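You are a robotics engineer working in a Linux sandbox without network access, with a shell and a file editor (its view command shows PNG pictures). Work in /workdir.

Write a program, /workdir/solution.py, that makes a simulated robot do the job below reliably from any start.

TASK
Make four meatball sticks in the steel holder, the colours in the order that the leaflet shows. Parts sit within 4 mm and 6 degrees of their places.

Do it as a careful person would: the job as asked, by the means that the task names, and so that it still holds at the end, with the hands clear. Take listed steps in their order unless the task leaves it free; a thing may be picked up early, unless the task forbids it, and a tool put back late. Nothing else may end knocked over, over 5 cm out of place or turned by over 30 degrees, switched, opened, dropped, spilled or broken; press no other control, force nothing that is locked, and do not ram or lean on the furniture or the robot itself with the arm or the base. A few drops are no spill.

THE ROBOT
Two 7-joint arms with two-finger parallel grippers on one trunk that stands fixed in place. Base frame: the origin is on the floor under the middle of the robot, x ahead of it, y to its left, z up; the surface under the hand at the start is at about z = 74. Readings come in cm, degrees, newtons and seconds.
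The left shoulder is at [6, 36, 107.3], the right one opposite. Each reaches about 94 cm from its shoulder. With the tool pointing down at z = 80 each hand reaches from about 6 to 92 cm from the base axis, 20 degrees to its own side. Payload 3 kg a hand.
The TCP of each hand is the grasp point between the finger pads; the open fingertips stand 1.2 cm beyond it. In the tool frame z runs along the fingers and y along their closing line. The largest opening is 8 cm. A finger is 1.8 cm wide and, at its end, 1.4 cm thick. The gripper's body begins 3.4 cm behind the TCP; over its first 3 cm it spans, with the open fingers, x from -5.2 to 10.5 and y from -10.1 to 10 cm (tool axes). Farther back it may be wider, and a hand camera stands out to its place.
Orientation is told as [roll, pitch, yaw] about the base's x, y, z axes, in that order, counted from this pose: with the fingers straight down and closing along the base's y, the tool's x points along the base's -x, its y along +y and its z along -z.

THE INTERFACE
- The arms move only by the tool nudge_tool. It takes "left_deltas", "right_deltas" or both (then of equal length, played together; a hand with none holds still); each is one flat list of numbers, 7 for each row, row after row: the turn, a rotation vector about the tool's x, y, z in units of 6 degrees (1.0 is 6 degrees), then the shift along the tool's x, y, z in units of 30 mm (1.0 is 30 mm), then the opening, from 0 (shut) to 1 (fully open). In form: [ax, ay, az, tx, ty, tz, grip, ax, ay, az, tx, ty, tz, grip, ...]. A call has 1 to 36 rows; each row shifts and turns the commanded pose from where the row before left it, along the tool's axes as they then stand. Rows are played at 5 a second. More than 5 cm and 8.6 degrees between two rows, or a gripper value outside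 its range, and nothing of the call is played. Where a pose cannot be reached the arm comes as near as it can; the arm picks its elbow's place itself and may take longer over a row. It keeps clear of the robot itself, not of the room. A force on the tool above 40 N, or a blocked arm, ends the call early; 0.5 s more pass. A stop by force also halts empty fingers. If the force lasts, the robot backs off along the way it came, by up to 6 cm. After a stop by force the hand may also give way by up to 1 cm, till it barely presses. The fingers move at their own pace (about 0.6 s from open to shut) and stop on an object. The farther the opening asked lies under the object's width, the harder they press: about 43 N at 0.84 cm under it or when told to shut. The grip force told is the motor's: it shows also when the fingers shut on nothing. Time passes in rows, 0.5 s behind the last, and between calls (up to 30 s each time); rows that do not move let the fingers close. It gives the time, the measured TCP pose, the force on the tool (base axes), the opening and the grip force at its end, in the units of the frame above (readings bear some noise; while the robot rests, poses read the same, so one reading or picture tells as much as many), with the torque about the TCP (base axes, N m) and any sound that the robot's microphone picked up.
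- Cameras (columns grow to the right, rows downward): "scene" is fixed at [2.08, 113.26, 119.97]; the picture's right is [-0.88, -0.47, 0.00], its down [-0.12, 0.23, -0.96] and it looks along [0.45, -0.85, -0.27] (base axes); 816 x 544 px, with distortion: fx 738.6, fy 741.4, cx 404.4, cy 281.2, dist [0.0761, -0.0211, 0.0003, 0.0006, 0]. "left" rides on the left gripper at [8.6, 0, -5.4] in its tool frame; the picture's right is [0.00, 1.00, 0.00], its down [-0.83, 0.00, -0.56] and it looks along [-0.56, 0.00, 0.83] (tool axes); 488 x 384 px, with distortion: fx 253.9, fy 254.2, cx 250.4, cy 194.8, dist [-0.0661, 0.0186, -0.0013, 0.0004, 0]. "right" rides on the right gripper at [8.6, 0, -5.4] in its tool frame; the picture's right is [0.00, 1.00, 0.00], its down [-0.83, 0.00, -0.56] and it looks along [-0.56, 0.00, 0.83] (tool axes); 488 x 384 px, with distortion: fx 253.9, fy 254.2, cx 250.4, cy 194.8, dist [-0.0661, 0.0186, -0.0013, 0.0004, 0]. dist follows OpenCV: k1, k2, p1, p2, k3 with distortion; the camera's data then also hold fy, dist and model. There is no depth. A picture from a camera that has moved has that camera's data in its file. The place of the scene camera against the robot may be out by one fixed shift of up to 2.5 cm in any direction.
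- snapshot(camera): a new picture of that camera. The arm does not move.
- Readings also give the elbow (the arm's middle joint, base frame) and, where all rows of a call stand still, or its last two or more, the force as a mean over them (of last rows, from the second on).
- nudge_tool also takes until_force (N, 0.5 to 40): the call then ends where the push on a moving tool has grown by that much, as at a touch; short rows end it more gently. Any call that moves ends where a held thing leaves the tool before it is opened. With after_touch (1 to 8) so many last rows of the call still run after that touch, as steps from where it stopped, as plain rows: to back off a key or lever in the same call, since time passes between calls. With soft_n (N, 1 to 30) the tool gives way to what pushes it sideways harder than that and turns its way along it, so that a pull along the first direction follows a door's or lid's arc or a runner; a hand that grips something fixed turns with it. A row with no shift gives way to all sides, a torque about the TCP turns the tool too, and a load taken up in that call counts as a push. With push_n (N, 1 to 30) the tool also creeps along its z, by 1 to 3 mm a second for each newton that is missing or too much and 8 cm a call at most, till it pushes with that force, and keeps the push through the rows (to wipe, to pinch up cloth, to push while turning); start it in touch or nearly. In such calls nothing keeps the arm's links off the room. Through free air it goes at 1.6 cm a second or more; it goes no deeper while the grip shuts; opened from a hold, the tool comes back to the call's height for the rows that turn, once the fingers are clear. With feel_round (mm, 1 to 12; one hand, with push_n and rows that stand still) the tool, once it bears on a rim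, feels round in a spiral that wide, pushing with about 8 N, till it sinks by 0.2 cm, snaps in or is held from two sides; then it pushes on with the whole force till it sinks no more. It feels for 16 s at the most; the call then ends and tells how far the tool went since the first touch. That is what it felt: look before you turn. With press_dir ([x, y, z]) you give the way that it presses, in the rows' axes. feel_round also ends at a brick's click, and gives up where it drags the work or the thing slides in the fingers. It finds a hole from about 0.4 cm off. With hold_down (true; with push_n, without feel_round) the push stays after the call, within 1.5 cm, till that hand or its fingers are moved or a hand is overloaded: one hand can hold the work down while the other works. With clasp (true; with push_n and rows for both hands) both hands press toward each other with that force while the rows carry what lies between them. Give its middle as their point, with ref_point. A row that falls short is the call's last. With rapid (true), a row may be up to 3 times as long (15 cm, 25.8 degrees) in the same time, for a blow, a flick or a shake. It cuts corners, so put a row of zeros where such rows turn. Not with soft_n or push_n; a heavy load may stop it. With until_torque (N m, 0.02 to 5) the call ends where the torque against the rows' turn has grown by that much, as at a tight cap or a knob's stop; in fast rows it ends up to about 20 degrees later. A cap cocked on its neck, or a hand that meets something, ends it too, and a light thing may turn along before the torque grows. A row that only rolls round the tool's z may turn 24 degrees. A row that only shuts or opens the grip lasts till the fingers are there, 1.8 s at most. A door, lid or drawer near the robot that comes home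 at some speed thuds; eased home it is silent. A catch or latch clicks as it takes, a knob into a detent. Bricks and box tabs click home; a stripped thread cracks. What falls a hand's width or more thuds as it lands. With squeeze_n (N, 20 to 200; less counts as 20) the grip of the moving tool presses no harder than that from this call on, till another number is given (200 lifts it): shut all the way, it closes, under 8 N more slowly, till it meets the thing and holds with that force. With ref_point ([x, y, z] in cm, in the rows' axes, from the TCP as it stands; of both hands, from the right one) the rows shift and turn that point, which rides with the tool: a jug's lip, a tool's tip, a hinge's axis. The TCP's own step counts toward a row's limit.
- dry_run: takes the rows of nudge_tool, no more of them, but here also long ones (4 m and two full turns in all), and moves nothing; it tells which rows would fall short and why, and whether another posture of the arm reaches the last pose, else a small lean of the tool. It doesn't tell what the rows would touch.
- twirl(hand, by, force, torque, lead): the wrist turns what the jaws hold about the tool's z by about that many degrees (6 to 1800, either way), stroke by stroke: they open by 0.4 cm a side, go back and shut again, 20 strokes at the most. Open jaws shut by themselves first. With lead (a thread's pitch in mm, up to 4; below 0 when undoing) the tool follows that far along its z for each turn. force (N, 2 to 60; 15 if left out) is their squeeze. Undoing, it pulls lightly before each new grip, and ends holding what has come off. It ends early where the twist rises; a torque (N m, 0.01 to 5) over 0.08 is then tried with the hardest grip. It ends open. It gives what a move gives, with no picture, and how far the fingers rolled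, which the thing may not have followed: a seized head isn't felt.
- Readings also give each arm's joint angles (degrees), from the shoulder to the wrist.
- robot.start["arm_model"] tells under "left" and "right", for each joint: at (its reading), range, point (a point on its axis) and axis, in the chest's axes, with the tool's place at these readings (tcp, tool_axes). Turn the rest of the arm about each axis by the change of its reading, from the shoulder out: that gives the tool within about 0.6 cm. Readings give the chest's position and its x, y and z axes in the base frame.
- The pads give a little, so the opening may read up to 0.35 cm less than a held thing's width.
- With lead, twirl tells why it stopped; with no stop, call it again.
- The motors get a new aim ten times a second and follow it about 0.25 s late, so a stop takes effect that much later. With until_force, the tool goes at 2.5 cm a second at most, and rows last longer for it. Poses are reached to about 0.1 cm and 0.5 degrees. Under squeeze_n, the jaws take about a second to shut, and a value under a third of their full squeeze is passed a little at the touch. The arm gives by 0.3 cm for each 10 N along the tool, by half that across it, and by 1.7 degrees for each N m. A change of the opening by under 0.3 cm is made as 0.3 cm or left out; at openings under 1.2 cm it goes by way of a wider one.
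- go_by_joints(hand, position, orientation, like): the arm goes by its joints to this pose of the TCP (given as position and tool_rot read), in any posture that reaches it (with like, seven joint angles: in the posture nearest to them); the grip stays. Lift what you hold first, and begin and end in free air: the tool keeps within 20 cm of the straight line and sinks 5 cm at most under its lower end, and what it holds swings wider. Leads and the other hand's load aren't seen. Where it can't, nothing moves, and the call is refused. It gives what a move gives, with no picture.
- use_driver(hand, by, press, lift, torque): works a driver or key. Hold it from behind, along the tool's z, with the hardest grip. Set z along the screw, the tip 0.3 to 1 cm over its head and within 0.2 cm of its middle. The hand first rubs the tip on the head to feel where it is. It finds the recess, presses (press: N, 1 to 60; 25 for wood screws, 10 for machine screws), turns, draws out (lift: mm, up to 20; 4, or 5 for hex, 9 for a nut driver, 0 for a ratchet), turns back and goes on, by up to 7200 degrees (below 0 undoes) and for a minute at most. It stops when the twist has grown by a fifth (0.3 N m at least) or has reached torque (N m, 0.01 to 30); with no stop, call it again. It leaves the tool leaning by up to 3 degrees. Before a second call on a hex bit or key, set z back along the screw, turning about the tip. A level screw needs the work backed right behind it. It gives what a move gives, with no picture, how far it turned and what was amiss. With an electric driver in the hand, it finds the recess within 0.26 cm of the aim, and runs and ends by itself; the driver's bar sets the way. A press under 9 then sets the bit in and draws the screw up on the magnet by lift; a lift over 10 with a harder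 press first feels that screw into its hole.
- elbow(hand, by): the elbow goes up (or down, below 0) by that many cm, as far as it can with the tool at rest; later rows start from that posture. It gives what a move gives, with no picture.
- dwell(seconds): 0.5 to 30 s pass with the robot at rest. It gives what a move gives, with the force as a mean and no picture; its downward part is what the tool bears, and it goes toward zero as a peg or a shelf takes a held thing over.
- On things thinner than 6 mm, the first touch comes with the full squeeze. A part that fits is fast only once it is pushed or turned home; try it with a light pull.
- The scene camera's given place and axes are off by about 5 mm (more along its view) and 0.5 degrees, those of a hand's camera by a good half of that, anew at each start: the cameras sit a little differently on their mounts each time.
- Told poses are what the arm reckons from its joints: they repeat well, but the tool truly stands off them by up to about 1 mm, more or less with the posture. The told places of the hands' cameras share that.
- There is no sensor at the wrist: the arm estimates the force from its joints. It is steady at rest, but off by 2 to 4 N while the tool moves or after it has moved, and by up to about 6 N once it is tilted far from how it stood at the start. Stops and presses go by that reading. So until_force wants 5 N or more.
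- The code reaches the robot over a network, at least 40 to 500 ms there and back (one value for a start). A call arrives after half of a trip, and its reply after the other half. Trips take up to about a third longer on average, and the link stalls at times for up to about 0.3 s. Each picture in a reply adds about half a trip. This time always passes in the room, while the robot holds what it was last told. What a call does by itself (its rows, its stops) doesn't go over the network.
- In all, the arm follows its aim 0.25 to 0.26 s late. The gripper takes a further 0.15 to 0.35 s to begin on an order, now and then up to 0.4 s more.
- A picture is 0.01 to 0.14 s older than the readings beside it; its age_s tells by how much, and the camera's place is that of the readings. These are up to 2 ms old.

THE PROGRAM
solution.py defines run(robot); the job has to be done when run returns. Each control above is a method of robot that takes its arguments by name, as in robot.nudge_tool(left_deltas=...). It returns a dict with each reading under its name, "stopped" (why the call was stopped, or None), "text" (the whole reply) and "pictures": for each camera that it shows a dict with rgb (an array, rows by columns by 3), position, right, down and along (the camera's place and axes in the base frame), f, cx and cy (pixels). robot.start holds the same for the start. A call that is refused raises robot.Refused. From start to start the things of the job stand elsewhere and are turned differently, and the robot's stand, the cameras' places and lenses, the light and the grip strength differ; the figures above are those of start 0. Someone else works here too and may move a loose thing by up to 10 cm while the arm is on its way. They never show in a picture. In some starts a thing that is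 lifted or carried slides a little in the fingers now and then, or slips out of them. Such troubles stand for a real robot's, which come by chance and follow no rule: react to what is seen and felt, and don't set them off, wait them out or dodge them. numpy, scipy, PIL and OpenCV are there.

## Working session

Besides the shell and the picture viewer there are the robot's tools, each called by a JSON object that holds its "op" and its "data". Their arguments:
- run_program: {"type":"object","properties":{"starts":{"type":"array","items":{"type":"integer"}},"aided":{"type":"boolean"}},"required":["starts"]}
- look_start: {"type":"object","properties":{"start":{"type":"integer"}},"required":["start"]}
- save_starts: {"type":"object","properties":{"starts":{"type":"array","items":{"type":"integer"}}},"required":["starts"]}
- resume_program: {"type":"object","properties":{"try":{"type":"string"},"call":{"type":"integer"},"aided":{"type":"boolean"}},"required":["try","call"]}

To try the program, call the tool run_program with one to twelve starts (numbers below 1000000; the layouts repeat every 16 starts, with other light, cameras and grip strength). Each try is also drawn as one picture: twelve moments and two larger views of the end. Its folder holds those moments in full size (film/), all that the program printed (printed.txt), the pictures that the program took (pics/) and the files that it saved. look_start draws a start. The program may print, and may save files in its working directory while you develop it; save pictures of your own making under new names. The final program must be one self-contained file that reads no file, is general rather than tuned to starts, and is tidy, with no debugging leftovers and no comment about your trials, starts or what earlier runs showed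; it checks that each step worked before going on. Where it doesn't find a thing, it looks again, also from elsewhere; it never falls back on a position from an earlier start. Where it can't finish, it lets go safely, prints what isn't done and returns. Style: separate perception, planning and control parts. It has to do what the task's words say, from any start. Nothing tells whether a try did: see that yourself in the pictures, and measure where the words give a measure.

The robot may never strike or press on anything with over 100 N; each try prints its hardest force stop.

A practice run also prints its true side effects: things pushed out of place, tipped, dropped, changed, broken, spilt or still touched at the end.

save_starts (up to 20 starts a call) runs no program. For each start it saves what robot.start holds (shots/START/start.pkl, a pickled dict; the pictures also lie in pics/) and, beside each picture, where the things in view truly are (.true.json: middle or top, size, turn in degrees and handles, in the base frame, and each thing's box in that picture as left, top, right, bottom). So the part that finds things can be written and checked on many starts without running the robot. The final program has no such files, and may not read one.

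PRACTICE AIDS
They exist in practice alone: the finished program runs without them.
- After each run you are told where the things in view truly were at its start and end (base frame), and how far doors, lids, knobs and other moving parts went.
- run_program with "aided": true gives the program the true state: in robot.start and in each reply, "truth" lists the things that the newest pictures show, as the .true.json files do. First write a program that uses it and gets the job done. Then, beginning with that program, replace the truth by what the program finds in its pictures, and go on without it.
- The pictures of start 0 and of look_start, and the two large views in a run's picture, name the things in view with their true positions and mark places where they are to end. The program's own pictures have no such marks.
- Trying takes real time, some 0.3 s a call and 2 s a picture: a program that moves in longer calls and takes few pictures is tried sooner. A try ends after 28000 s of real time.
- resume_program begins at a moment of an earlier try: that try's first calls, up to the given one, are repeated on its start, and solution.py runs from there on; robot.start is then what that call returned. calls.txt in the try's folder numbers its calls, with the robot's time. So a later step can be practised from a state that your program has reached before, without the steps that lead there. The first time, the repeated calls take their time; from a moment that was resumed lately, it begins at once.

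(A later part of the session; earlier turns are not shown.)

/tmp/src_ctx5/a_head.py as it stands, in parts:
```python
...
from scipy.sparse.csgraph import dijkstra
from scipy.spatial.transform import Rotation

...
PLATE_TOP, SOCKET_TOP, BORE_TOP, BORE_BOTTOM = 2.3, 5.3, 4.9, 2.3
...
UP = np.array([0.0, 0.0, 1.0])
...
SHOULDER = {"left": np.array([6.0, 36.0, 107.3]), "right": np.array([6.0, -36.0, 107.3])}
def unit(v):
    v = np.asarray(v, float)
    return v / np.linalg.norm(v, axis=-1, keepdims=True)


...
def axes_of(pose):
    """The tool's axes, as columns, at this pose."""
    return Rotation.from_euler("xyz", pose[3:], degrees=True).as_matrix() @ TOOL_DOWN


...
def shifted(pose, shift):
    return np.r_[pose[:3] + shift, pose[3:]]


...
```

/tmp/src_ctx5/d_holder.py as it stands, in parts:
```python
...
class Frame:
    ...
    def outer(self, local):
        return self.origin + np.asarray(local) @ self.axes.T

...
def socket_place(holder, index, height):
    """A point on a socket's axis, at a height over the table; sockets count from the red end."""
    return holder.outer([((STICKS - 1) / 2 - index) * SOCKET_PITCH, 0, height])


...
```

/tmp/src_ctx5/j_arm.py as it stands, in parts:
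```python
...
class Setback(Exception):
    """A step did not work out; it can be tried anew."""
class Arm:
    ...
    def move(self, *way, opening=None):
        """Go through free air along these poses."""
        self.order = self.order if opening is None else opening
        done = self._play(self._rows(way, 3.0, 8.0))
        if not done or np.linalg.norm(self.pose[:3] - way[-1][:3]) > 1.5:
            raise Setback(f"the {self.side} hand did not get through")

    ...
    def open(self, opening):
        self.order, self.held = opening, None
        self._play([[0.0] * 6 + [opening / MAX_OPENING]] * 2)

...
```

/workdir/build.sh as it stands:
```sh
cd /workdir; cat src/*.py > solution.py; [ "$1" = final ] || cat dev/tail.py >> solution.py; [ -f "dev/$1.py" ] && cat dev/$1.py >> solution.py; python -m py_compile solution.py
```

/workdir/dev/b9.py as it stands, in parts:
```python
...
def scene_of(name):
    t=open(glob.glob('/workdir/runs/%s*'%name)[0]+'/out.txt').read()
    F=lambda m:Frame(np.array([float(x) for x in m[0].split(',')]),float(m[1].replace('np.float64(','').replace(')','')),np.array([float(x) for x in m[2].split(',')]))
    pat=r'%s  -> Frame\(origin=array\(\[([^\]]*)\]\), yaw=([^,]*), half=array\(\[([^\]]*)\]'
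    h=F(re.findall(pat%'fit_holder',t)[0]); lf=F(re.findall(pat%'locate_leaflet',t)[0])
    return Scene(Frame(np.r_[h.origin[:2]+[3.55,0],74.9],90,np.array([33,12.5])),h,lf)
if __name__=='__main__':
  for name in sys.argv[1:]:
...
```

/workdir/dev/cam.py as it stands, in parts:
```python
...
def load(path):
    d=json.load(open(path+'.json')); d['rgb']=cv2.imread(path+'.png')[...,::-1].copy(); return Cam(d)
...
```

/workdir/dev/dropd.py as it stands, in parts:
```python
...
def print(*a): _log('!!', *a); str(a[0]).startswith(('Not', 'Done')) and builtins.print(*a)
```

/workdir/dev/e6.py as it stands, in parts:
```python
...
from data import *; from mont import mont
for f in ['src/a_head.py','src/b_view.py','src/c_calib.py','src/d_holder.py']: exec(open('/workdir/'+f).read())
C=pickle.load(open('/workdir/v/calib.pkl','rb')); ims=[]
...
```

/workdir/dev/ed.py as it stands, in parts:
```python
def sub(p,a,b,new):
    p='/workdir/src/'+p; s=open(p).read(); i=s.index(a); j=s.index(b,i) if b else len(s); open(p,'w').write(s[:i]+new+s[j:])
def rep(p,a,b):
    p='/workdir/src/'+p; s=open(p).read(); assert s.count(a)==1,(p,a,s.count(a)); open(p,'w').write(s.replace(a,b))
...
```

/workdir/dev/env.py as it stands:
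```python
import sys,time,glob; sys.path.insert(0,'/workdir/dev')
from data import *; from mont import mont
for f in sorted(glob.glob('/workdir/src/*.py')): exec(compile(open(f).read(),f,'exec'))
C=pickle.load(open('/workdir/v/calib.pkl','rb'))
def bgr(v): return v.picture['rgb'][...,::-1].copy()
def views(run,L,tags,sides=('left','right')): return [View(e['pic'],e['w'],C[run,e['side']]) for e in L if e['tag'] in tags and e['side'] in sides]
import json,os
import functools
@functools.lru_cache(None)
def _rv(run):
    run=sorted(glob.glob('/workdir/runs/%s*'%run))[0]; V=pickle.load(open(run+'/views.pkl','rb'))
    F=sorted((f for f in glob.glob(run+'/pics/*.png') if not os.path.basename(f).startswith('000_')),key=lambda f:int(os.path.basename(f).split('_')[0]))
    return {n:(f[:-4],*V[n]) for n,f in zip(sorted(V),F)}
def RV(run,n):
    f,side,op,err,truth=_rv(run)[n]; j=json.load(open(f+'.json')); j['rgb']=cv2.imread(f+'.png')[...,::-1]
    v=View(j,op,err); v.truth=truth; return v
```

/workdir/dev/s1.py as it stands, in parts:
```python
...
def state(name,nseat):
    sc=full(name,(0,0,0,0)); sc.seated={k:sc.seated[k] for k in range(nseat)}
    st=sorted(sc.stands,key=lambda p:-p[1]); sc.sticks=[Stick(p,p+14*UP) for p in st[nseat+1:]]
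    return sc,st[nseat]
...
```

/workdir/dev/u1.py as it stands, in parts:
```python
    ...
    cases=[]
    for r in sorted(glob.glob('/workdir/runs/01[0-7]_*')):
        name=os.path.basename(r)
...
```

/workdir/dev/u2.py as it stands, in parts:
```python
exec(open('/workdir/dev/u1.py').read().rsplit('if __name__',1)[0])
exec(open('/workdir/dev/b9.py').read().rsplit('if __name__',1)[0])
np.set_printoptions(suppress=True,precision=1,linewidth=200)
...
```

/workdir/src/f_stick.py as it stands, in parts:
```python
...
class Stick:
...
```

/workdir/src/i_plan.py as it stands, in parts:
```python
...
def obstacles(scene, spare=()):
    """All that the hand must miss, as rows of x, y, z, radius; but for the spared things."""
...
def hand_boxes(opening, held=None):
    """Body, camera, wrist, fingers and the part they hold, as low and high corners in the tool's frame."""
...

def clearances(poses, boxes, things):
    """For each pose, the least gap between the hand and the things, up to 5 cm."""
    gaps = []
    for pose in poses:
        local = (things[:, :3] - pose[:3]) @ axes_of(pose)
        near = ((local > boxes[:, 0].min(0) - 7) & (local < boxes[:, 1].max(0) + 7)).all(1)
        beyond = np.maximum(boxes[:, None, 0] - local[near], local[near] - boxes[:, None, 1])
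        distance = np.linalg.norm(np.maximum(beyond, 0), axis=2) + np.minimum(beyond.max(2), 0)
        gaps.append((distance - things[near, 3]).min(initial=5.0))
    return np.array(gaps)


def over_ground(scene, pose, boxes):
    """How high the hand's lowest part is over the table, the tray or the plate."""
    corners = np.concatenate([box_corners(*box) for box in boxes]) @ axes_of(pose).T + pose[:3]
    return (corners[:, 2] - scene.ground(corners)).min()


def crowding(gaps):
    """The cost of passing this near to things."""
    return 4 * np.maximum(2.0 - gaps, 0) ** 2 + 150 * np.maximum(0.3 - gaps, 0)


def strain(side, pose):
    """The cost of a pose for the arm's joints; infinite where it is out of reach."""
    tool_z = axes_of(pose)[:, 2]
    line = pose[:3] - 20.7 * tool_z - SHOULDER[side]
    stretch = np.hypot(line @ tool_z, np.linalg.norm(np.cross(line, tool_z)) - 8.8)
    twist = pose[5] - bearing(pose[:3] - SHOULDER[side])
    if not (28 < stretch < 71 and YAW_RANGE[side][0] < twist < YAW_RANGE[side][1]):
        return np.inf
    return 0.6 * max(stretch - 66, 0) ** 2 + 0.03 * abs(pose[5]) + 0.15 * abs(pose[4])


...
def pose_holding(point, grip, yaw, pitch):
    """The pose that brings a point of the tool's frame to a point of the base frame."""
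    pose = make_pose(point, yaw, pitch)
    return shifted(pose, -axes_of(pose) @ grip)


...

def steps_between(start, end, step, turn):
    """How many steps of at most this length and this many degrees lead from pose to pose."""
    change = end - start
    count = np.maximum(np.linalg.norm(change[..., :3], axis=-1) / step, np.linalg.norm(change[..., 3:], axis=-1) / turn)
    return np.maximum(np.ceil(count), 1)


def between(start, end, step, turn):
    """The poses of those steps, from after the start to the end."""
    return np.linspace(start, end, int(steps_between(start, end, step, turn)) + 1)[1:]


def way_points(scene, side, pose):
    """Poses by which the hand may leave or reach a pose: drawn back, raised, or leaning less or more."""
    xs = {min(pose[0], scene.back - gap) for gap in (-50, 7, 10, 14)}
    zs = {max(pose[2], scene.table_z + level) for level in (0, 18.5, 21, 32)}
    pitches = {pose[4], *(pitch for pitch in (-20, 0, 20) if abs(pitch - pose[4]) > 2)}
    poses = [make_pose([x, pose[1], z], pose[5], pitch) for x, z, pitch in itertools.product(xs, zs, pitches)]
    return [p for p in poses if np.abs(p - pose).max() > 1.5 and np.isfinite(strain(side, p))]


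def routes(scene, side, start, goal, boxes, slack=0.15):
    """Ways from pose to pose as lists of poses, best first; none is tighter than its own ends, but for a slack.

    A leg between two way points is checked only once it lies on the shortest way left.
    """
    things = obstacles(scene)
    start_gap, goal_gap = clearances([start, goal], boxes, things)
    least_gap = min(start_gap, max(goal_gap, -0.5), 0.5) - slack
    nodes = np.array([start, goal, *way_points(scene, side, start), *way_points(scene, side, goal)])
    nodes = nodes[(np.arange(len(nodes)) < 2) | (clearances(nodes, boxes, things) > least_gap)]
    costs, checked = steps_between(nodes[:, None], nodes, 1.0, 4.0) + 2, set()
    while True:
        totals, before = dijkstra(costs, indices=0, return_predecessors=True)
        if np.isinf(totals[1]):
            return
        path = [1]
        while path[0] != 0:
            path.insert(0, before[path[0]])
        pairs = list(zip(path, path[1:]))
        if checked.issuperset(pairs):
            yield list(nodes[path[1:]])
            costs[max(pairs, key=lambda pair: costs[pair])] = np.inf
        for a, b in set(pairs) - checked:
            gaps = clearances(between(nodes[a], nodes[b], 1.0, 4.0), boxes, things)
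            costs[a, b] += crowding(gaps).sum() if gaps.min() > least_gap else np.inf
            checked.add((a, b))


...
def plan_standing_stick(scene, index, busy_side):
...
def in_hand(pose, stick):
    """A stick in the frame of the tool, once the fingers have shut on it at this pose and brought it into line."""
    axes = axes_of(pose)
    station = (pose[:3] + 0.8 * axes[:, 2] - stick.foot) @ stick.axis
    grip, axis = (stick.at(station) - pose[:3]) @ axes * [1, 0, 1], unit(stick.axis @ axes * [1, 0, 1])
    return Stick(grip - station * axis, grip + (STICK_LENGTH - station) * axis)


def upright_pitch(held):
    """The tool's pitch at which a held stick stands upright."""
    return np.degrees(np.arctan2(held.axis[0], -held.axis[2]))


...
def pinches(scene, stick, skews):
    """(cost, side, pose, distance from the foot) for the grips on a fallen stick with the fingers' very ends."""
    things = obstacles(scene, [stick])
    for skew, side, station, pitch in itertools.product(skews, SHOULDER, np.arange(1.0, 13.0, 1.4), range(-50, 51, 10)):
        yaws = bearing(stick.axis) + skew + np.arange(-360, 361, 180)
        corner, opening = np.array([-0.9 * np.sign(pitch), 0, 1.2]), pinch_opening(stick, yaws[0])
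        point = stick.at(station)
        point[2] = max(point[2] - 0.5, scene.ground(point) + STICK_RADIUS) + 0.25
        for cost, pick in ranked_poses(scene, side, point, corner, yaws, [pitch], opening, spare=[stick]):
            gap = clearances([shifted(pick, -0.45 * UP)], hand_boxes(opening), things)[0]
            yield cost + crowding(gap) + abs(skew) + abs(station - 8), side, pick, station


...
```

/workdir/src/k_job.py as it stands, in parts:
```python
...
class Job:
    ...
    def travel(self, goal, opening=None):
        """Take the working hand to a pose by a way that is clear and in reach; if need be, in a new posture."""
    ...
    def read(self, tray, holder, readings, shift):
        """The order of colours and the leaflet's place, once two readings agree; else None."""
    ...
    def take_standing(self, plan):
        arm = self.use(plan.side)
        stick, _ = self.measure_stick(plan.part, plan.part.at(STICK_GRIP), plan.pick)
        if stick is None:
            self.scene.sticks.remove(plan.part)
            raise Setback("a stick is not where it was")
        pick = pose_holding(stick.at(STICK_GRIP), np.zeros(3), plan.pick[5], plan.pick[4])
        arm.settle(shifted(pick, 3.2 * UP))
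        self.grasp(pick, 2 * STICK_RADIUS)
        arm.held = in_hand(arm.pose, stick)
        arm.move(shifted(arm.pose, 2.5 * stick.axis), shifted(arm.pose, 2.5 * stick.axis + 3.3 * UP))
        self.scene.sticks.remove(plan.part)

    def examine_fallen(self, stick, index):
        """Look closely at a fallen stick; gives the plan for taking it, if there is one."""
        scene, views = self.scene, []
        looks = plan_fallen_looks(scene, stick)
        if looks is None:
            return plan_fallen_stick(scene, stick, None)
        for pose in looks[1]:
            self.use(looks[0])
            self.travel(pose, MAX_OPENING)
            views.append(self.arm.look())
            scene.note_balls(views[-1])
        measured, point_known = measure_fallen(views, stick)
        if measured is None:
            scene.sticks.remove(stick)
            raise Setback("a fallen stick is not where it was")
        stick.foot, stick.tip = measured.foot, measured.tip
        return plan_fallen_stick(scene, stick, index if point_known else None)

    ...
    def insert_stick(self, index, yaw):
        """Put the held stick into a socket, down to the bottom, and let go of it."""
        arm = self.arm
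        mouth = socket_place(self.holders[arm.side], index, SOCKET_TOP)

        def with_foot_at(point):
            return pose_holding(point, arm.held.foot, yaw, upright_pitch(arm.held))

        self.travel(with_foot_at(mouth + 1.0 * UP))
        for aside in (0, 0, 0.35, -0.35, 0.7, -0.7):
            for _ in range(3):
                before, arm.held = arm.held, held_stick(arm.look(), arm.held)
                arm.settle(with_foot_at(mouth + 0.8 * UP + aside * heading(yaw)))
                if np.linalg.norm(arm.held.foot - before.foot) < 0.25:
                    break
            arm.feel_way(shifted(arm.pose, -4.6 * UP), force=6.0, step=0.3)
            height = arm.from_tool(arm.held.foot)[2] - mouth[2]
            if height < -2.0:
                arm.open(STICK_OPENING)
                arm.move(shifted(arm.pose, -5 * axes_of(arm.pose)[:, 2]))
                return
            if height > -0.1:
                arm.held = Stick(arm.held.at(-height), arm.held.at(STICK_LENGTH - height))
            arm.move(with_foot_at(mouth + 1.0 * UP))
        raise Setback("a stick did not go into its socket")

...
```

```bash
cd /workdir && for r in runs/009* runs/01[2-6]*; do [ -f $r/out.txt ] && grep -B3 "slipped out" $r/out.txt | cut -c1-190 | sed "s|^|$(basename $r) |"; done
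```

```text
009_start1     > measure_stick  t=278
009_start1         #239 l 14  [61.69, 18.42, 92.62] [0.0, -0.1, 0.2] w 0.0 [-2.0, 1.4, -0.5] stopped in row 12 (left hand): the held thing left the tool; the commanded pose is now the measured one hear
009_start1         #240 l 2  [61.69, 18.41, 92.62] [0.0, -0.1, 0.2] w 2.6 [-2.1, 0.8, -0.5] 
009_start1 !! a part slipped out of the left hand
009_start3       #124 l 1  [71.18, -4.37, 87.16] [0.7, -0.2, -0.1] w 0.35 [0.0, 1.0, -0.1] 
009_start3     #125 l 3  [71.11, -4.47, 92.99] [0.1, 0.1, -0.2] w 0.0 [-1.5, -0.2, -0.5] stopped in row 3 (left hand): the held thing left the tool; the commanded pose is now the measured one
009_start3     #126 l 2  [71.11, -4.47, 92.98] [0.1, 0.1, -0.2] w 2.59 [-1.5, -0.1, -0.4] 
009_start3 !! a part slipped out of the left hand
012_start10     > measure_stick  t=153
012_start10         #143 r 7  [65.68, -17.77, 95.37] [0.3, -0.3, -0.1] w 2.16 [-2.2, 0.2, 1.0] stopped in row 7 (right hand): the held thing left the tool; the commanded pose is now the measured one hea
012_start10         #144 r 2  [65.7, -17.8, 95.34] [0.3, -0.3, 0.0] w 3.12 [-2.7, 0.4, 1.0] 
012_start10 !! a part slipped out of the right hand
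012_start10 --
012_start10         #709 r 1  [77.77, -33.93, 76.58] [0.0, -0.2, -45.0] w 2.57 [-3.5, -1.1, 2.1] 
012_start10       #710 r 3  [77.81, -33.82, 83.68] [-0.2, -0.2, -45.0] w 2.11 [-1.8, 2.8, -0.4] stopped in row 3 (right hand): the held thing left the tool; the commanded pose is now the measured one
012_start10       #711 r 2  [77.82, -33.85, 83.66] [-0.2, -0.2, -45.0] w 3.12 [-1.7, 2.7, -0.6] 
012_start10 !! a part slipped out of the right hand
012_start5           #436 l 1  [49.67, -1.89, 75.69] [0.2, 0.0, -0.2] w 2.56 [2.2, 0.2, 2.2] 
012_start5         #437 l 3  [49.65, -1.86, 82.65] [0.1, -0.2, -0.2] w 2.09 [1.7, -1.3, 1.0] stopped in row 3 (left hand): the held thing left the tool; the commanded pose is now the measured one
012_start5         #438 l 2  [49.67, -1.87, 82.66] [0.1, -0.2, -0.2] w 3.1 [1.3, -1.4, 0.9] 
012_start5 !! a part slipped out of the left hand
015_start11         #221 r 1  [76.07, -24.56, 87.41] [0.3, 0.1, 0.3] w 0.4 [1.5, 2.5, -0.5] 
015_start11       #222 r 3  [75.93, -24.78, 92.53] [0.0, -0.1, 0.2] w 0.0 [0.1, 0.3, -0.7] stopped in row 3 (right hand): the held thing left the tool; the commanded pose is now the measured one
015_start11       #223 r 2  [75.94, -24.79, 92.52] [0.0, 0.0, 0.2] w 2.59 [-0.3, 0.6, -0.9] 
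015_start11 !! a part slipped out of the right hand
016_start5         #60 l 1  [82.06, 9.42, 87.41] [-0.5, -10.1, -29.9] w 0.36 [0.2, -1.3, -1.1] 
016_start5       #61 l 3  [82.14, 9.61, 93.2] [0.1, -10.2, -29.9] w 0.0 [0.9, -2.0, -1.6] stopped in row 3 (left hand): the held thing left the tool; the commanded pose is now the measured one
016_start5       #62 l 2  [82.15, 9.61, 93.19] [0.1, -10.2, -29.9] w 2.59 [1.0, -2.0, -1.4] 
016_start5 !! a part slipped out of the left hand
```

```bash
cd /workdir && cat > dev/u3.py <<'E'
exec(open('/workdir/dev/b9.py').read().rsplit('if __name__',1)[0])
done=set()
for r in sorted(glob.glob('/workdir/runs/01[0-7]_*'))+sorted(glob.glob('/workdir/runs/009*')):
    name=os.path.basename(r); k=int(name.split('start')[1])%16
    if k in done: continue
    try: sc=scene_of(name)
    except Exception as e: continue
    done.add(k); ends=sc.leaflet.outer([[-21,0,0],[0,0,0],[21,0,0]])
    T=json.load(open(glob.glob('/workdir/shots/%d/pics/*scene*.true.json'%k)[0])); T=T if isinstance(T,list) else T.get('things',T)
    back=sc.tray.origin[0]+12.5
    print(k,name,'holder',sc.holder.origin[:2],'gap',ends[:,0]-back,'y',ends[:,1]-sc.holder.origin[1],'balls behind',[np.round(np.subtract(t['centre'][:2],[back,sc.holder.origin[1]])).tolist() for t in T if 'ball' in t['name'] and t['centre'][0]>back-1])
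E
python dev/u3.py
```

```text
3 010_start3 holder [60.73  4.9 ] gap [3.16 3.59 4.02] y [-28.19  -7.19  13.81] balls behind [[4.0, 34.0], [5.0, -33.0]]
7 010_start7 holder [60.74 -4.86] gap [6.63 4.97 3.31] y [-19.08   1.85  22.78] balls behind []
11 011_start11 holder [ 65.61 -15.09] gap [2.42 3.87 5.32] y [-18.96   1.99  22.94] balls behind []
12 011_start12 holder [ 60.62 -10.05] gap [6.1  5.13 4.16] y [-20.05   0.93  21.91] balls behind [[5.0, 27.0], [6.0, -31.0]]
2 011_start2 holder [70.75  4.95] gap [3.51 4.07 4.63] y [-22.92  -1.93  19.06] balls behind [[4.0, -32.0]]
10 012_start10 holder [65.76 -4.82] gap [2.78 4.32 5.86] y [-18.04   2.9   23.84] balls behind [[5.0, -26.0]]
4 012_start4 holder [60.65  4.96] gap [3.34 2.42 1.5 ] y [-24.86  -3.88  17.1 ] balls behind [[-0.0, 37.0]]
5 012_start5 holder [70.72  0.08] gap [4.42 2.94 1.46] y [-19.28   1.67  22.62] balls behind [[5.0, -37.0], [4.0, -31.0]]
6 012_start6 holder [60.55 -9.83] gap [3.71 4.67 5.63] y [-16.08   4.9   25.88] balls behind [[4.0, -27.0]]
8 012_start8 holder [60.57  0.12] gap [1.64 2.09 2.54] y [-15.43   5.57  26.57] balls behind [[4.0, 33.0]]
9 012_start9 holder [ 65.79 -14.99] gap [1.45 4.01 6.57] y [-19.44   1.4   22.24] balls behind [[0.0, -36.0], [5.0, 34.0], [5.0, -29.0]]
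13 013_start13 holder [ 60.69 -14.91] gap [2.79 4.86 6.93] y [-15.86   5.04  25.94] balls behind []
0 017_start0 holder [65.64  0.05] gap [6.63 5.06 3.49] y [-22.49  -1.55  19.39] balls behind [[4.0, 32.0], [4.0, -32.0]]
1 009_start1 holder [60.56  0.12] gap [5.8  4.19 2.58] y [-15.34   5.6   26.54] balls behind [[4.0, -28.0]]
```

```bash
cd /workdir && sed -n '645,686p;735,750p' runs/017_start5/out.txt | cut -c1-250; sed -n '549,563p' runs/017_start2/out.txt | cut -c1-250
```

```text
      look V525 [77.38 -5.13 86.79] []
    = measure_fallen ((V522, V525), S[82.95  9.8  75.15]>[87.36 -3.48 75.57]) -> (S[83.15 10.02 74.95]>[87.53 -3.27 75.41], False)
    = plan_fallen_stick  -> Plan(149 S[83.15 10.02 74.95]>[87.53 -3.27 75.41] left pick [  83.85    8.88   76.8     0.     20.   -206.77] place None)
  = examine_fallen  -> Plan(149 S[83.15 10.02 74.95]>[87.53 -3.27 75.41] left pick [  83.85    8.88   76.8     0.     20.   -206.77] place None)
  = plan_standing_stick  -> None
  > take_fallen (Plan(149 S[83.15 10.02 74.95]>[87.53 -3.27 75.41] left pick [  83.85    8.88   76.8     0.     20.   -206.77] place None)) t=612
      #527 r 19  [41.77, -45.01, 103.87] [0.0, -0.1, -0.1] w 7.99 [0.8, 0.4, -1.1] 
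      #529 l 30  [83.92, 8.92, 83.63] [0.1, 19.9, 153.3] w 4.0 [2.8, -0.1, 0.3] 
      #530 l 2  [83.86, 8.91, 78.32] [0.1, 19.9, 153.3] w 4.0 [2.3, -0.4, 0.3] 
    > grasp ([  83.85    8.88   75.8     0.     20.   -206.77], 0.40) t=629
        #531 l 9 F [83.71, 8.94, 76.33] [0.0, 19.9, 153.3] w 4.0 [0.9, 1.2, 1.5] stopped in row 9 (left hand): the force on the tool changed by as much as was asked; the commanded pose now li
        #532 l 1  [83.83, 8.82, 76.74] [0.0, 20.2, 153.3] w 0.0 [5.0, -4.3, 5.5] 
        #533 l 2  [83.83, 8.84, 76.75] [0.0, 20.0, 153.3] w 4.0 [1.3, -0.6, -0.7] 
        #534 l 2  [83.88, 8.97, 79.81] [0.0, 20.0, 153.3] w 4.0 [1.8, 1.3, -1.1] 
!! the fingers did not get hold of a part
> let_go () t=637
> seat_stick (2) t=637
  > examine_fallen (S[83.15 10.02 74.95]>[87.53 -3.27 75.41], 2) t=637
    = plan_fallen_looks  -> (right, ([ 85.02  -2.5   86.55   0.   -40.    60.  ], [ 77.42  -5.01  86.55   0.   -40.    60.  ]))
      #536 l 31  [42.07, 45.11, 104.09] [-0.2, 0.0, 0.1] w 4.0 [2.2, -1.1, -1.3] 
      #538 r 22  [84.88, -2.43, 86.6] [-0.2, -39.9, 60.1] w 7.99 [-0.3, 0.4, -0.7] 
      look V539 [84.98 -2.35 86.63] []
      #541 r 3  [77.45, -5.07, 86.51] [-0.3, -40.1, 60.0] w 7.99 [1.5, 1.2, -1.7] 
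      look V542 [77.54 -5.   86.57] []
    = measure_fallen ((V539, V542), S[83.15 10.02 74.95]>[87.53 -3.27 75.41]) -> (S[83.16  9.8  75.74]>[90.72 -1.97 75.2 ], False)
    = plan_fallen_stick  -> Plan(66 S[83.16  9.8  75.74]>[90.72 -1.97 75.2 ] left pick [  84.13    8.87   76.89    0.     20.   -192.31] place None)
  = examine_fallen  -> Plan(66 S[83.16  9.8  75.74]>[90.72 -1.97 75.2 ] left pick [  84.13    8.87   76.89    0.     20.   -192.31] place None)
  = plan_standing_stick  -> None
  > take_fallen (Plan(66 S[83.16  9.8  75.74]>[90.72 -1.97 75.2 ] left pick [  84.13    8.87   76.89    0.     20.   -192.31] place None)) t=651
      #544 r 19  [42.32, -45.2, 104.13] [0.2, 0.4, 0.4] w 7.99 [0.1, 0.8, -1.0] 
      #546 l 30  [83.93, 8.62, 83.89] [-0.2, 19.7, 167.3] w 4.0 [1.3, 0.1, -0.4] 
      #547 l 2  [84.02, 9.02, 78.35] [0.1, 20.1, 167.5] w 4.0 [2.3, 0.9, -0.2] 
      #548 l 1  [84.02, 9.03, 78.37] [0.1, 20.1, 167.6] w 4.0 [2.3, 0.8, -0.3]  left hand out of reach, approached as far as the arm can: row 1 (row 1: joint 1, 2 at its end (1 is at the shoulder); short by 0.4 cm and 0.0 degrees)
      #549 l 1  [84.02, 9.02, 78.36] [0.1, 20.1, 168.1] w 4.0 [2.5, 0.2, 0.1] 
    > grasp ([  84.13    8.87   75.89    0.     20.   -192.31], 0.40) t=669
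        #550 l 9 F [83.93, 8.99, 78.16] [0.1, 20.1, 168.1] w 4.0 [1.9, 0.3, 1.3]  left hand out of reach, approached as far as the arm can: row 2 (row 2: joint 1, 2 at its end (1 is at the shoulder); short by 0.4 cm and 0.0 degrees)
        #551 l 1  [83.95, 9.03, 78.08] [0.1, 20.1, 168.1] w 0.0 [1.1, 1.2, 1.0] 
        #552 l 2  [83.96, 9.03, 78.09] [0.1, 20.1, 168.1] w 4.0 [1.3, 1.0, 0.9] 
        #553 l 1  [83.98, 9.07, 80.32] [0.1, 20.2, 168.1] w 4.0 [2.5, 0.9, 0.4] 
!! the fingers did not get hold of a part
> let_go () t=675
> seat_stick (2) t=675
    = measure_fallen ((V588, V591), S[83.3   9.95 75.61]>[90.74 -1.9  75.14]) -> (S[83.32  9.9  75.62]>[90.71 -1.98 75.17], False)
    = plan_fallen_stick  -> Plan(82 S[83.32  9.9  75.62]>[90.71 -1.98 75.17] left pick [  86.23    5.41   76.85    0.     30.   -208.12] place None)
  = examine_fallen  -> Plan(82 S[83.32  9.9  75.62]>[90.71 -1.98 75.17] left pick [  86.23    5.41   76.85    0.     30.   -208.12] place None)
  = plan_standing_stick  -> None
  > take_fallen (Plan(82 S[83.32  9.9  75.62]>[90.71 -1.98 75.17] left pick [  86.23    5.41   76.85    0.     30.   -208.12] place None)) t=752
      #593 r 20  [42.17, -45.16, 103.99] [-0.1, 0.0, 0.1] w 7.99 [0.7, 1.7, 0.3] 
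      #595 l 32  [85.93, 5.06, 83.81] [0.3, 29.8, 151.5] w 3.2 [2.6, 2.6, -0.6] 
      #596 l 2  [86.27, 5.46, 78.2] [-0.1, 29.9, 152.2] w 3.2 [4.7, 2.0, -1.0] 
      #597 l 1  [86.2, 5.36, 78.52] [-0.1, 30.0, 151.6] w 3.2 [3.9, 1.6, -2.8] 
      #598 l 1  [86.27, 5.38, 78.41] [-0.1, 30.0, 151.6] w 3.2 [3.5, 1.8, -2.6] 
    > grasp ([  86.23    5.41   75.85    0.     30.   -208.12], 0.40) t=770
        #599 l 9 F [86.24, 5.43, 76.42] [0.2, 30.2, 152.1] w 3.2 [2.3, 1.1, -1.2] stopped in row 9 (left hand): the force on the tool changed by as much as was asked; the commanded pose now li
        #600 l 1  [86.4, 5.37, 77.2] [0.4, 30.8, 152.4] w 0.0 [1.4, -1.3, 0.4] stopped in row 1 (left hand): the held thing left the tool; the commanded pose is now the measured one
        #601 l 2  [86.37, 5.37, 77.06] [0.4, 30.8, 152.4] w 3.2 [2.3, -2.2, -1.2] 
        #602 l 2  [86.28, 5.38, 80.43] [-0.3, 30.1, 151.5] w 3.2 [2.8, 0.1, 0.2] 
!! the fingers did not get hold of a part
      look V443 [72.87 -3.91 89.77] []
    = measure_fallen ((V440, V443), S[72.13  3.86 76.59]>[82.08 -5.88 75.12]) -> (S[82.06 -5.73 74.92]>[72.08  3.94 76.64], True)
    = plan_fallen_stick  -> Plan(-4 S[82.06 -5.73 74.92]>[72.08  3.94 76.64] right pick [ 78.73  -2.35  76.83   0.    20.   150.93] place None)
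  = examine_fallen  -> Plan(-4 S[82.06 -5.73 74.92]>[72.08  3.94 76.64] right pick [ 78.73  -2.35  76.83   0.    20.   150.93] place None)
  = plan_standing_stick  -> None
  > take_fallen (Plan(-4 S[82.06 -5.73 74.92]>[72.08  3.94 76.64] right pick [ 78.73  -2.35  76.83   0.    20.   150.93] place None)) t=566
      #445 l 21  [42.17, 45.04, 104.12] [0.2, -0.4, 0.0] w 8.0 [1.8, -0.6, -1.4] 
      #447 r 20  [78.81, -2.3, 83.99] [0.0, 19.9, 150.7] w 2.57 [0.8, 0.3, 0.6] 
      #448 r 2  [78.78, -2.4, 78.44] [-0.3, 19.9, 151.0] w 2.57 [2.2, -0.3, 2.1] 
    > grasp ([ 78.73  -2.35  75.83   0.    20.   150.93], 0.40) t=583
        #449 r 9 F [78.79, -2.31, 76.38] [0.2, 19.7, 150.7] w 2.57 [1.8, 1.6, 1.5] stopped in row 9 (right hand): the force on the tool changed by as much as was asked; the commanded pose now l
        #450 r 1  [78.56, -2.7, 76.39] [0.4, 19.8, 150.4] w 0.66 [-6.0, -6.3, 3.6] 
        #451 r 2  [78.45, -2.84, 76.37] [0.1, 19.9, 150.9] w 2.57 [1.3, 1.3, 1.7] 
        #452 r 2  [78.98, -1.87, 80.31] [0.1, 19.9, 150.9] w 2.57 [0.6, -0.2, 0.1] 
!! the fingers did not get hold of a part
```

```bash
cd /workdir && cat > /tmp/e.py <<'E'
exec(open('/workdir/dev/ed.py').read())
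sub('i_plan.py','def clearances(','def over_ground(','''def wrist_joint(side, pose):
    """The place of the arm's last joint but one, which stands off the tool's axis toward the shoulder."""
    tool_z = axes_of(pose)[:, 2]
    wrist = pose[:3] - 20.7 * tool_z
    line = SHOULDER[side] - wrist
    return wrist + 8.8 * unit(line - (line @ tool_z) * tool_z)


def clearances(poses, boxes, things):
    """For each pose, the least gap between the hand, with either arm's wrist, and the things; up to 5 cm."""
    gaps = []
    for pose in poses:
        local = (things[:, :3] - pose[:3]) @ axes_of(pose)
        near = ((local > boxes[:, 0].min(0) - 7) & (local < boxes[:, 1].max(0) + 7)).all(1)
        beyond = np.maximum(boxes[:, None, 0] - local[near], local[near] - boxes[:, None, 1])
        distance = np.linalg.norm(np.maximum(beyond, 0), axis=2) + np.minimum(beyond.max(2), 0)
        to_wrist = cdist([wrist_joint(side, pose) for side in SHOULDER], things[:, :3]) - things[:, 3] - 6.5
        gaps.append((distance - things[near, 3]).min(initial=min(to_wrist.min(), 5.0)))
    return np.array(gaps)


''')
sub('i_plan.py','''    tool_z = axes_of(pose)[:, 2]
    line = pose[:3] - 20.7''','    twist = ','''    stretch = np.linalg.norm(wrist_joint(side, pose) - SHOULDER[side])
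''')
rep('a_head.py','from scipy.spatial.transform','from scipy.spatial.distance import cdist\nfrom scipy.spatial.transform')
rep('i_plan.py','yield cost + crowding(gap) + abs(skew) + abs(station - 8), side, pick, station','yield cost + crowding(gap) + abs(skew) * (0.6 + abs(pitch) / 20) + abs(station - 8), side, pick, station')
rep('k_job.py','''            scene.sticks.remove(stick)
            raise Setback("a fallen stick is not where it was")''','''            scene.sticks.remove(stick)
            scene.mishaps += looks[1]
            raise Setback("a fallen stick is not where it was")''')
rep('k_job.py','arm.move(shifted(arm.pose, 2.5 * stick.axis), shifted(arm.pose, 2.5 * stick.axis + 3.3 * UP))','arm.move(shifted(arm.pose, 3.0 * stick.axis))')
rep('k_job.py','self.travel(with_foot_at(mouth + 1.0 * UP))','self.travel(with_foot_at(mouth + 1.5 * UP))')
E
python /tmp/e.py; cat > dev/u4.py <<'E'
exec(open('/workdir/dev/s1.py').read().rsplit('if __name__',1)[0])
for name in ('017_start0','017_start5','011_start11','012_start6'):
    for k in range(4):
        sc,st=state(name,k); s=Stick(st,st+14*UP); sc.sticks.append(s); t=time.time()
        p=plan_standing_stick(sc,k,None); t1=time.time()-t
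        sc.sticks.remove(p.part); held=in_hand(p.pick,p.part); start=shifted(p.pick,3*UP)
        goal=pose_holding(socket_place(sc.holder,k,SOCKET_TOP+1.5),held.foot,p.place[5],upright_pitch(held))
        way=next(routes(sc,p.side,start,goal,hand_boxes(.4,held)))
        P=np.concatenate([between(a,b,.5,3) for a,b in zip([start]+way,way)])
        print(name,k,round(p.cost),p.side,start,'->',*way,'gap',clearances(P,hand_boxes(.4,held),obstacles(sc)).min().round(2),round(t1,1))
E
python dev/u4.py
```

```text
017_start0 0 6 left [76.69  9.05 90.4   0.    0.    0.  ] -> [ 70.19   9.05  95.02   0.   -20.     0.  ] [65.61  9.8  93.32  0.    0.    0.  ] gap 0.69 0.4
017_start0 1 10 left [ 76.69   3.05  90.4    0.   -10.     0.  ] -> [ 70.19   3.05  95.02   0.   -20.     0.  ] [ 65.63   3.3   93.32   0.   -10.     0.  ] gap 0.71 0.2
017_start0 2 10 right [ 76.69  -2.95  90.4    0.   -10.     0.  ] -> [ 70.19  -2.95  95.02   0.   -20.     0.  ] [ 65.65  -3.2   93.32   0.   -10.     0.  ] gap 0.71 0.2
017_start0 3 5 right [76.69 -8.95 90.4   0.    0.    0.  ] -> [ 70.19  -8.95  95.02   0.   -20.     0.  ] [65.67 -9.7  93.32  0.    0.    0.  ] gap 0.69 0.1
017_start5 0 13 left [ 81.75   9.07  90.4    0.   -10.   -30.  ] -> [ 79.25   9.07  92.52   0.     0.   -30.  ] [ 70.68   9.82  95.02   0.   -10.     0.  ] [ 70.68   9.82  93.32   0.   -10.     0.  ] gap 0.78 0.2
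017_start5 1 15 left [ 81.75   3.07  90.4    0.   -20.   -15.  ] -> [ 75.25   3.07  95.02   0.   -20.   -15.  ] [ 70.69   3.32  93.32   0.   -20.     0.  ] gap 0.7 0.2
017_start5 2 16 right [ 81.75  -2.93  90.4    0.   -20.     0.  ] -> [75.25 -2.93 95.02  0.    0.    0.  ] [ 70.71  -3.18  93.32   0.   -20.     0.  ] gap 0.77 0.1
017_start5 3 12 right [ 81.75  -8.93  90.4    0.   -10.    15.  ] -> [ 75.25  -8.93  95.02   0.   -20.    15.  ] [ 70.72  -9.68  93.32   0.   -10.     0.  ] gap 0.7 0.1
011_start11 0 8 right [76.66 -6.09 90.4   0.    0.    0.  ] -> [ 70.16  -6.09  94.99   0.   -20.     0.  ] [65.62 -5.34 93.29  0.    0.    0.  ] gap 0.69 0.3
011_start11 1 5 right [ 76.66 -12.09  90.4    0.     0.     0.  ] -> [ 70.16 -12.09  94.99   0.   -20.     0.  ] [ 65.61 -11.84  93.29   0.     0.     0.  ] gap 0.69 0.2
011_start11 2 5 right [ 76.66 -18.09  90.4    0.     0.     0.  ] -> [ 70.16 -18.09  94.99   0.   -20.     0.  ] [ 65.61 -18.34  93.29   0.     0.     0.  ] gap 0.69 0.1
011_start11 3 4 right [ 76.66 -24.09  90.4    0.     0.     0.  ] -> [ 70.16 -24.09  94.99   0.   -20.     0.  ] [ 65.6  -24.84  93.29   0.     0.     0.  ] gap 0.69 0.1
012_start6 0 5 right [71.6  -0.83 90.4   0.    0.    0.  ] -> [ 65.1   -0.83  95.     0.   -20.     0.  ] [60.52 -0.08 93.3   0.    0.    0.  ] gap 0.69 0.3
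012_start6 1 5 right [71.6  -6.83 90.4   0.    0.    0.  ] -> [ 65.1   -6.83  95.     0.   -20.     0.  ] [60.54 -6.58 93.3   0.    0.    0.  ] gap 0.69 0.2
012_start6 2 5 right [ 71.6  -12.83  90.4    0.     0.     0.  ] -> [ 65.1  -12.83  95.     0.   -20.     0.  ] [ 60.56 -13.08  93.3    0.     0.     0.  ] gap 0.69 0.1
012_start6 3 4 right [ 71.6  -18.83  90.4    0.     0.     0.  ] -> [ 65.1  -18.83  95.     0.   -20.     0.  ] [ 60.58 -19.58  93.3    0.     0.     0.  ] gap 0.69 0.1
```

```bash
cd /workdir && cat > /tmp/e.py <<'E'
exec(open('/workdir/dev/ed.py').read())
rep('i_plan.py','costs, checked = steps_between(nodes[:, None], nodes, 1.0, 4.0) + 2, set()','costs, checked = cdist(nodes[:, :3], nodes[:, :3]) + cdist(nodes[:, 3:], nodes[:, 3:]) / 5 + 2, set()')
rep('k_job.py','3.0 * stick.axis','3.5 * stick.axis')
sub('i_plan.py','def steps_between(','def way_points(','''def between(start, end, step, turn):
    """The poses, from after the start to the end, of steps of at most this length and this many degrees."""
    lengths = np.linalg.norm((end - start).reshape(2, 3), axis=1)
    return np.linspace(start, end, int(max(*np.ceil(lengths / [step, turn]), 1)) + 1)[1:]


''')
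E
python /tmp/e.py; grep -n steps_between src/*.py; sed -i 's/3\*UP/3.5*UP/' dev/u4.py; python dev/u4.py; cat dev/r2.py; timeout 500 python dev/r2.py 012_start5 | tail -15
```

```text
017_start0 0 6 left [76.69  9.05 90.9   0.    0.    0.  ] -> [65.61  9.8  95.02  0.    0.    0.  ] [65.61  9.8  93.32  0.    0.    0.  ] gap 0.85 0.3
017_start0 1 10 left [ 76.69   3.05  90.9    0.   -10.     0.  ] -> [ 65.63   3.3   95.02   0.   -10.     0.  ] [ 65.63   3.3   93.32   0.   -10.     0.  ] gap 0.82 0.2
017_start0 2 10 right [ 76.69  -2.95  90.9    0.   -10.     0.  ] -> [ 65.65  -3.2   95.02   0.   -10.     0.  ] [ 65.65  -3.2   93.32   0.   -10.     0.  ] gap 0.82 0.2
017_start0 3 5 right [76.69 -8.95 90.9   0.    0.    0.  ] -> [65.67 -9.7  95.02  0.    0.    0.  ] [65.67 -9.7  93.32  0.    0.    0.  ] gap 0.85 0.1
017_start5 0 13 left [ 81.75   9.07  90.9    0.   -10.   -30.  ] -> [ 70.68   9.82  95.02   0.   -10.     0.  ] [ 70.68   9.82  93.32   0.   -10.     0.  ] gap 0.82 0.3
017_start5 1 15 left [ 81.75   3.07  90.9    0.   -20.   -15.  ] -> [ 70.69   3.32  95.02   0.   -20.     0.  ] [ 70.69   3.32  93.32   0.   -20.     0.  ] gap 0.77 0.2
017_start5 2 16 right [ 81.75  -2.93  90.9    0.   -20.     0.  ] -> [ 70.71  -3.18  95.02   0.   -20.     0.  ] [ 70.71  -3.18  93.32   0.   -20.     0.  ] gap 0.77 0.1
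017_start5 3 12 right [ 81.75  -8.93  90.9    0.   -10.    15.  ] -> [ 70.72  -9.68  95.02   0.   -10.     0.  ] [ 70.72  -9.68  93.32   0.   -10.     0.  ] gap 0.82 0.1
011_start11 0 8 right [76.66 -6.09 90.9   0.    0.    0.  ] -> [65.62 -5.34 94.99  0.    0.    0.  ] [65.62 -5.34 93.29  0.    0.    0.  ] gap 0.85 0.3
011_start11 1 5 right [ 76.66 -12.09  90.9    0.     0.     0.  ] -> [ 65.61 -11.84  94.99   0.     0.     0.  ] [ 65.61 -11.84  93.29   0.     0.     0.  ] gap 0.85 0.2
011_start11 2 5 right [ 76.66 -18.09  90.9    0.     0.     0.  ] -> [ 65.61 -18.34  94.99   0.     0.     0.  ] [ 65.61 -18.34  93.29   0.     0.     0.  ] gap 0.85 0.1
011_start11 3 4 right [ 76.66 -24.09  90.9    0.     0.     0.  ] -> [ 65.6  -24.84  94.99   0.     0.     0.  ] [ 65.6  -24.84  93.29   0.     0.     0.  ] gap 0.85 0.0
012_start6 0 5 right [71.6  -0.83 90.9   0.    0.    0.  ] -> [60.52 -0.08 95.    0.    0.    0.  ] [60.52 -0.08 93.3   0.    0.    0.  ] gap 0.85 0.3
012_start6 1 5 right [71.6  -6.83 90.9   0.    0.    0.  ] -> [60.54 -6.58 95.    0.    0.    0.  ] [60.54 -6.58 93.3   0.    0.    0.  ] gap 0.85 0.2
012_start6 2 5 right [ 71.6  -12.83  90.9    0.     0.     0.  ] -> [ 60.56 -13.08  95.     0.     0.     0.  ] [ 60.56 -13.08  93.3    0.     0.     0.  ] gap 0.85 0.1
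012_start6 3 4 right [ 71.6  -18.83  90.9    0.     0.     0.  ] -> [ 60.58 -19.58  95.     0.     0.     0.  ] [ 60.58 -19.58  93.3    0.     0.     0.  ] gap 0.85 0.1
exec(open('/workdir/dev/p3.py').read().rsplit('if __name__',1)[0])
import time
def worst(sc,start,way,boxes):
    poses=np.concatenate([between(a,b,.4,2) for a,b in zip([start]+way,way)]); return clearances(poses,boxes,obstacles(sc)).min(),len(poses)*.4
rng=np.random.default_rng(0)
for name in sys.argv[1:]:
  sc=full(name,(2,2,2,2)); o=sc.holder.origin; T=[]; G=[]; bad=0
  for it in range(40):
    p=o+[rng.uniform(-12,16),rng.uniform(-30,30),0]; p[2]=sc.ground(p)+1.2
    if (np.linalg.norm(obstacles(sc)[:,:3]-p,axis=1)-obstacles(sc)[:,3]).min()<1.2: continue
    b=Ball(p,FISH); sc.balls=[b]; idx=rng.integers(4)
    plan=cheapest(pl for s in SHOULDER for pl in deliveries(sc,b,s,ball_picks(sc,s,b),idx))
    if plan is None: sc.balls=[]; continue
    hov=shifted(plan.pick,HOVER*UP); cases=[(PARK[plan.side],hov,None),(make_pose(o+[-7,0,20],0,-10),hov,None)]
    goal=stereo_poses(plan.place[:3],plan.place)[0] if plan.place is not None else make_pose([45,0,83],0,plan.pick[4])
    cases.append((hov,goal,Ball(BALL_GRIP,FISH)))
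    for s,g,held in cases:
        if held: sc.balls=[]
        boxes=hand_boxes(2.6 if held else 4.6,held); t=time.time(); way=next(routes(sc,plan.side,s,g,boxes),None); T.append(time.time()-t)
        if way is None: bad+=1; print('NONE',name,p-o,plan.side,round(plan.cost),s,g); continue
        w,l=worst(sc,s,way,boxes); G.append(w)
        if w<0.6: print('tight',round(w,2),clearances([s,g],boxes,obstacles(sc)),p-o,plan.pick[4:],round(plan.cost),len(way))
  print(name,'n',len(T),'none',bad,'time',np.mean(T),np.max(T),'gap',np.percentile(G,[0,5,25,50]),flush=True)
tight 0.52 [0.52 1.23] [  2.71 -11.39   3.5 ] [ 60. -60.] 82 3
012_start5 n 75 none 0 time 0.06105916341145833 0.37888169288635254 gap [0.52 0.9  1.42 2.01]
```

```bash
cd /workdir && sh build.sh dropb && echo ok
```

```text
ok
```

{"op": "run_program", "data": {"starts": [5,10], "aided": true}}

```text
start 5: the program ran to its end; ended at 2539 s after 2470 calls; force stops 0; side effects: none; picture: runs/018_start5/film.png
truly, at the start (base frame, cm): bamboo stick middle [81.9, 9.3, 81.9], turned -90.0 degrees; bamboo stick middle [81.9, 3.3, 81.9], turned -90.0 degrees; bamboo stick middle [81.5, -2.7, 81.9], turned -90.0 degrees; bamboo stick middle [81.4, -9.2, 81.9], turned -90.0 degrees; pierced black meatball middle [58.6, -25.0, 75.3], turned 97.0 degrees; pierced fish ball middle [91.5, -36.9, 75.2], turned -23.0 degrees; pierced prawn ball middle [55.8, 9.4, 75.2], turned -114.0 degrees; pierced black meatball middle [53.5, 26.5, 75.2], turned 122.0 degrees; pierced fish ball middle [77.8, 4.8, 76.1], turned -1.0 degrees; pierced prawn ball middle [72.8, 25.9, 76.1], turned 170.0 degrees; pierced black meatball middle [67.6, -28.8, 76.1], turned 28.0 degrees; pierced prawn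 ball middle [75.8, -27.1, 76.1], turned 176.0 degrees; pierced prawn ball middle [58.6, -14.0, 75.2], turned -124.0 degrees; pierced black meatball middle [90.5, -30.7, 75.2], turned -118.0 degrees; pierced fish ball middle [81.5, 21.2, 76.1], turned -73.0 degrees; pierced fish ball middle [84.5, -31.0, 76.1], turned 90.0 degrees
truly, at the end (base frame, cm): bamboo stick middle [70.7, 9.8, 83.3], turned -72.0 degrees; bamboo stick middle [70.7, 3.3, 83.3], turned -44.0 degrees; bamboo stick middle [70.7, -3.2, 83.3], turned -106.0 degrees; bamboo stick middle [70.7, -9.7, 83.3], turned -90.0 degrees; pierced black meatball middle [70.7, -9.7, 80.5], turned -115.0 degrees; pierced fish ball middle [70.7, -3.2, 85.4], turned 158.0 degrees; pierced prawn ball middle [70.7, -3.2, 80.5], turned -112.0 degrees; pierced black meatball middle [68.4, 9.3, 77.5], turned 122.0 degrees; pierced fish ball middle [70.7, 3.3, 80.5], turned -180.0 degrees; pierced prawn ball middle [69.5, 1.3, 77.6], turned -54.0 degrees; pierced black meatball middle [70.6, -3.2, 83.0], turned -53.0 degrees; pierced prawn ball middle [70.7, -9.7, 83.0], turned -140.0 degrees; pierced prawn ball middle [70.7, 9.7, 85.4], turned 67.0 degrees; pierced black meatball middle [70.6, 9.8, 80.5], turned -117.0 degrees; pierced fish ball middle [70.7, 9.7, 83.0], turned -113.0 degrees; pierced fish ball middle [71.8, 7.2, 77.5], turned 97.0 degrees
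Not done: socket 2 lacks: prawn ball, black meatball; socket 4 lacks: fish ball

start 10: the program ran to its end; ended at 2375 s after 2272 calls; force stops 0; side effects: none; picture: runs/018_start10/film.png
truly, at the start (base frame, cm): bamboo stick middle [76.9, 4.3, 81.9], turned -90.0 degrees; bamboo stick middle [76.9, -1.7, 81.9], turned -90.0 degrees; bamboo stick middle [76.5, -7.7, 81.9], turned -90.0 degrees; bamboo stick middle [76.4, -14.2, 81.9], turned -90.0 degrees; pierced black meatball middle [60.9, -33.5, 76.1], turned -44.0 degrees; pierced fish ball middle [70.4, -33.7, 76.1], turned 59.0 degrees; pierced prawn ball middle [68.4, 15.2, 76.1], turned -177.0 degrees; pierced black meatball middle [65.4, 21.5, 76.1], turned -123.0 degrees; pierced fish ball middle [76.8, 11.0, 76.1], turned 119.0 degrees; pierced prawn ball middle [69.4, 26.6, 76.1], turned -86.0 degrees; pierced black meatball middle [58.7, -25.2, 76.1], turned 23.0 degrees; pierced prawn ball middle [67.8, -41.8, 75.2], turned -156.0 degrees; pierced prawn ball middle [47.8, 8.2, 75.2], turned 104.0 degrees; pierced black meatball middle [86.7, -31.1, 75.2], turned 159.0 degrees; pierced fish ball middle [78.9, 17.8, 76.1], turned -128.0 degrees; pierced fish ball middle [77.7, -34.1, 76.1], turned -55.0 degrees
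truly, at the end (base frame, cm): bamboo stick middle [65.8, 4.6, 83.3], turned -68.0 degrees; bamboo stick middle [65.7, -1.7, 83.3], turned -70.0 degrees; bamboo stick middle [65.6, -8.1, 83.3], turned -90.0 degrees; bamboo stick middle [65.7, -14.8, 83.3], turned -90.0 degrees; pierced black meatball middle [65.7, -1.6, 85.4], turned -114.0 degrees; pierced fish ball middle [65.7, -14.8, 85.4], turned 135.0 degrees; pierced prawn ball middle [65.7, -1.6, 83.0], turned 155.0 degrees; pierced black meatball middle [65.7, 4.7, 80.5], turned 57.0 degrees; pierced fish ball middle [65.6, -1.6, 80.5], turned 106.0 degrees; pierced prawn ball middle [68.3, 4.3, 77.5], turned 117.0 degrees; pierced black meatball middle [65.7, -14.8, 80.5], turned 20.0 degrees; pierced prawn ball middle [65.6, -8.1, 80.5], turned 128.0 degrees; pierced prawn ball middle [65.7, -14.8, 83.0], turned 103.0 degrees; pierced black meatball middle [65.6, -8.1, 83.0], turned -20.0 degrees; pierced fish ball middle [65.8, 4.6, 83.0], turned -128.0 degrees; pierced fish ball middle [65.6, -8.1, 85.4], turned -68.0 degrees
Not done: socket 1 lacks: prawn ball
```

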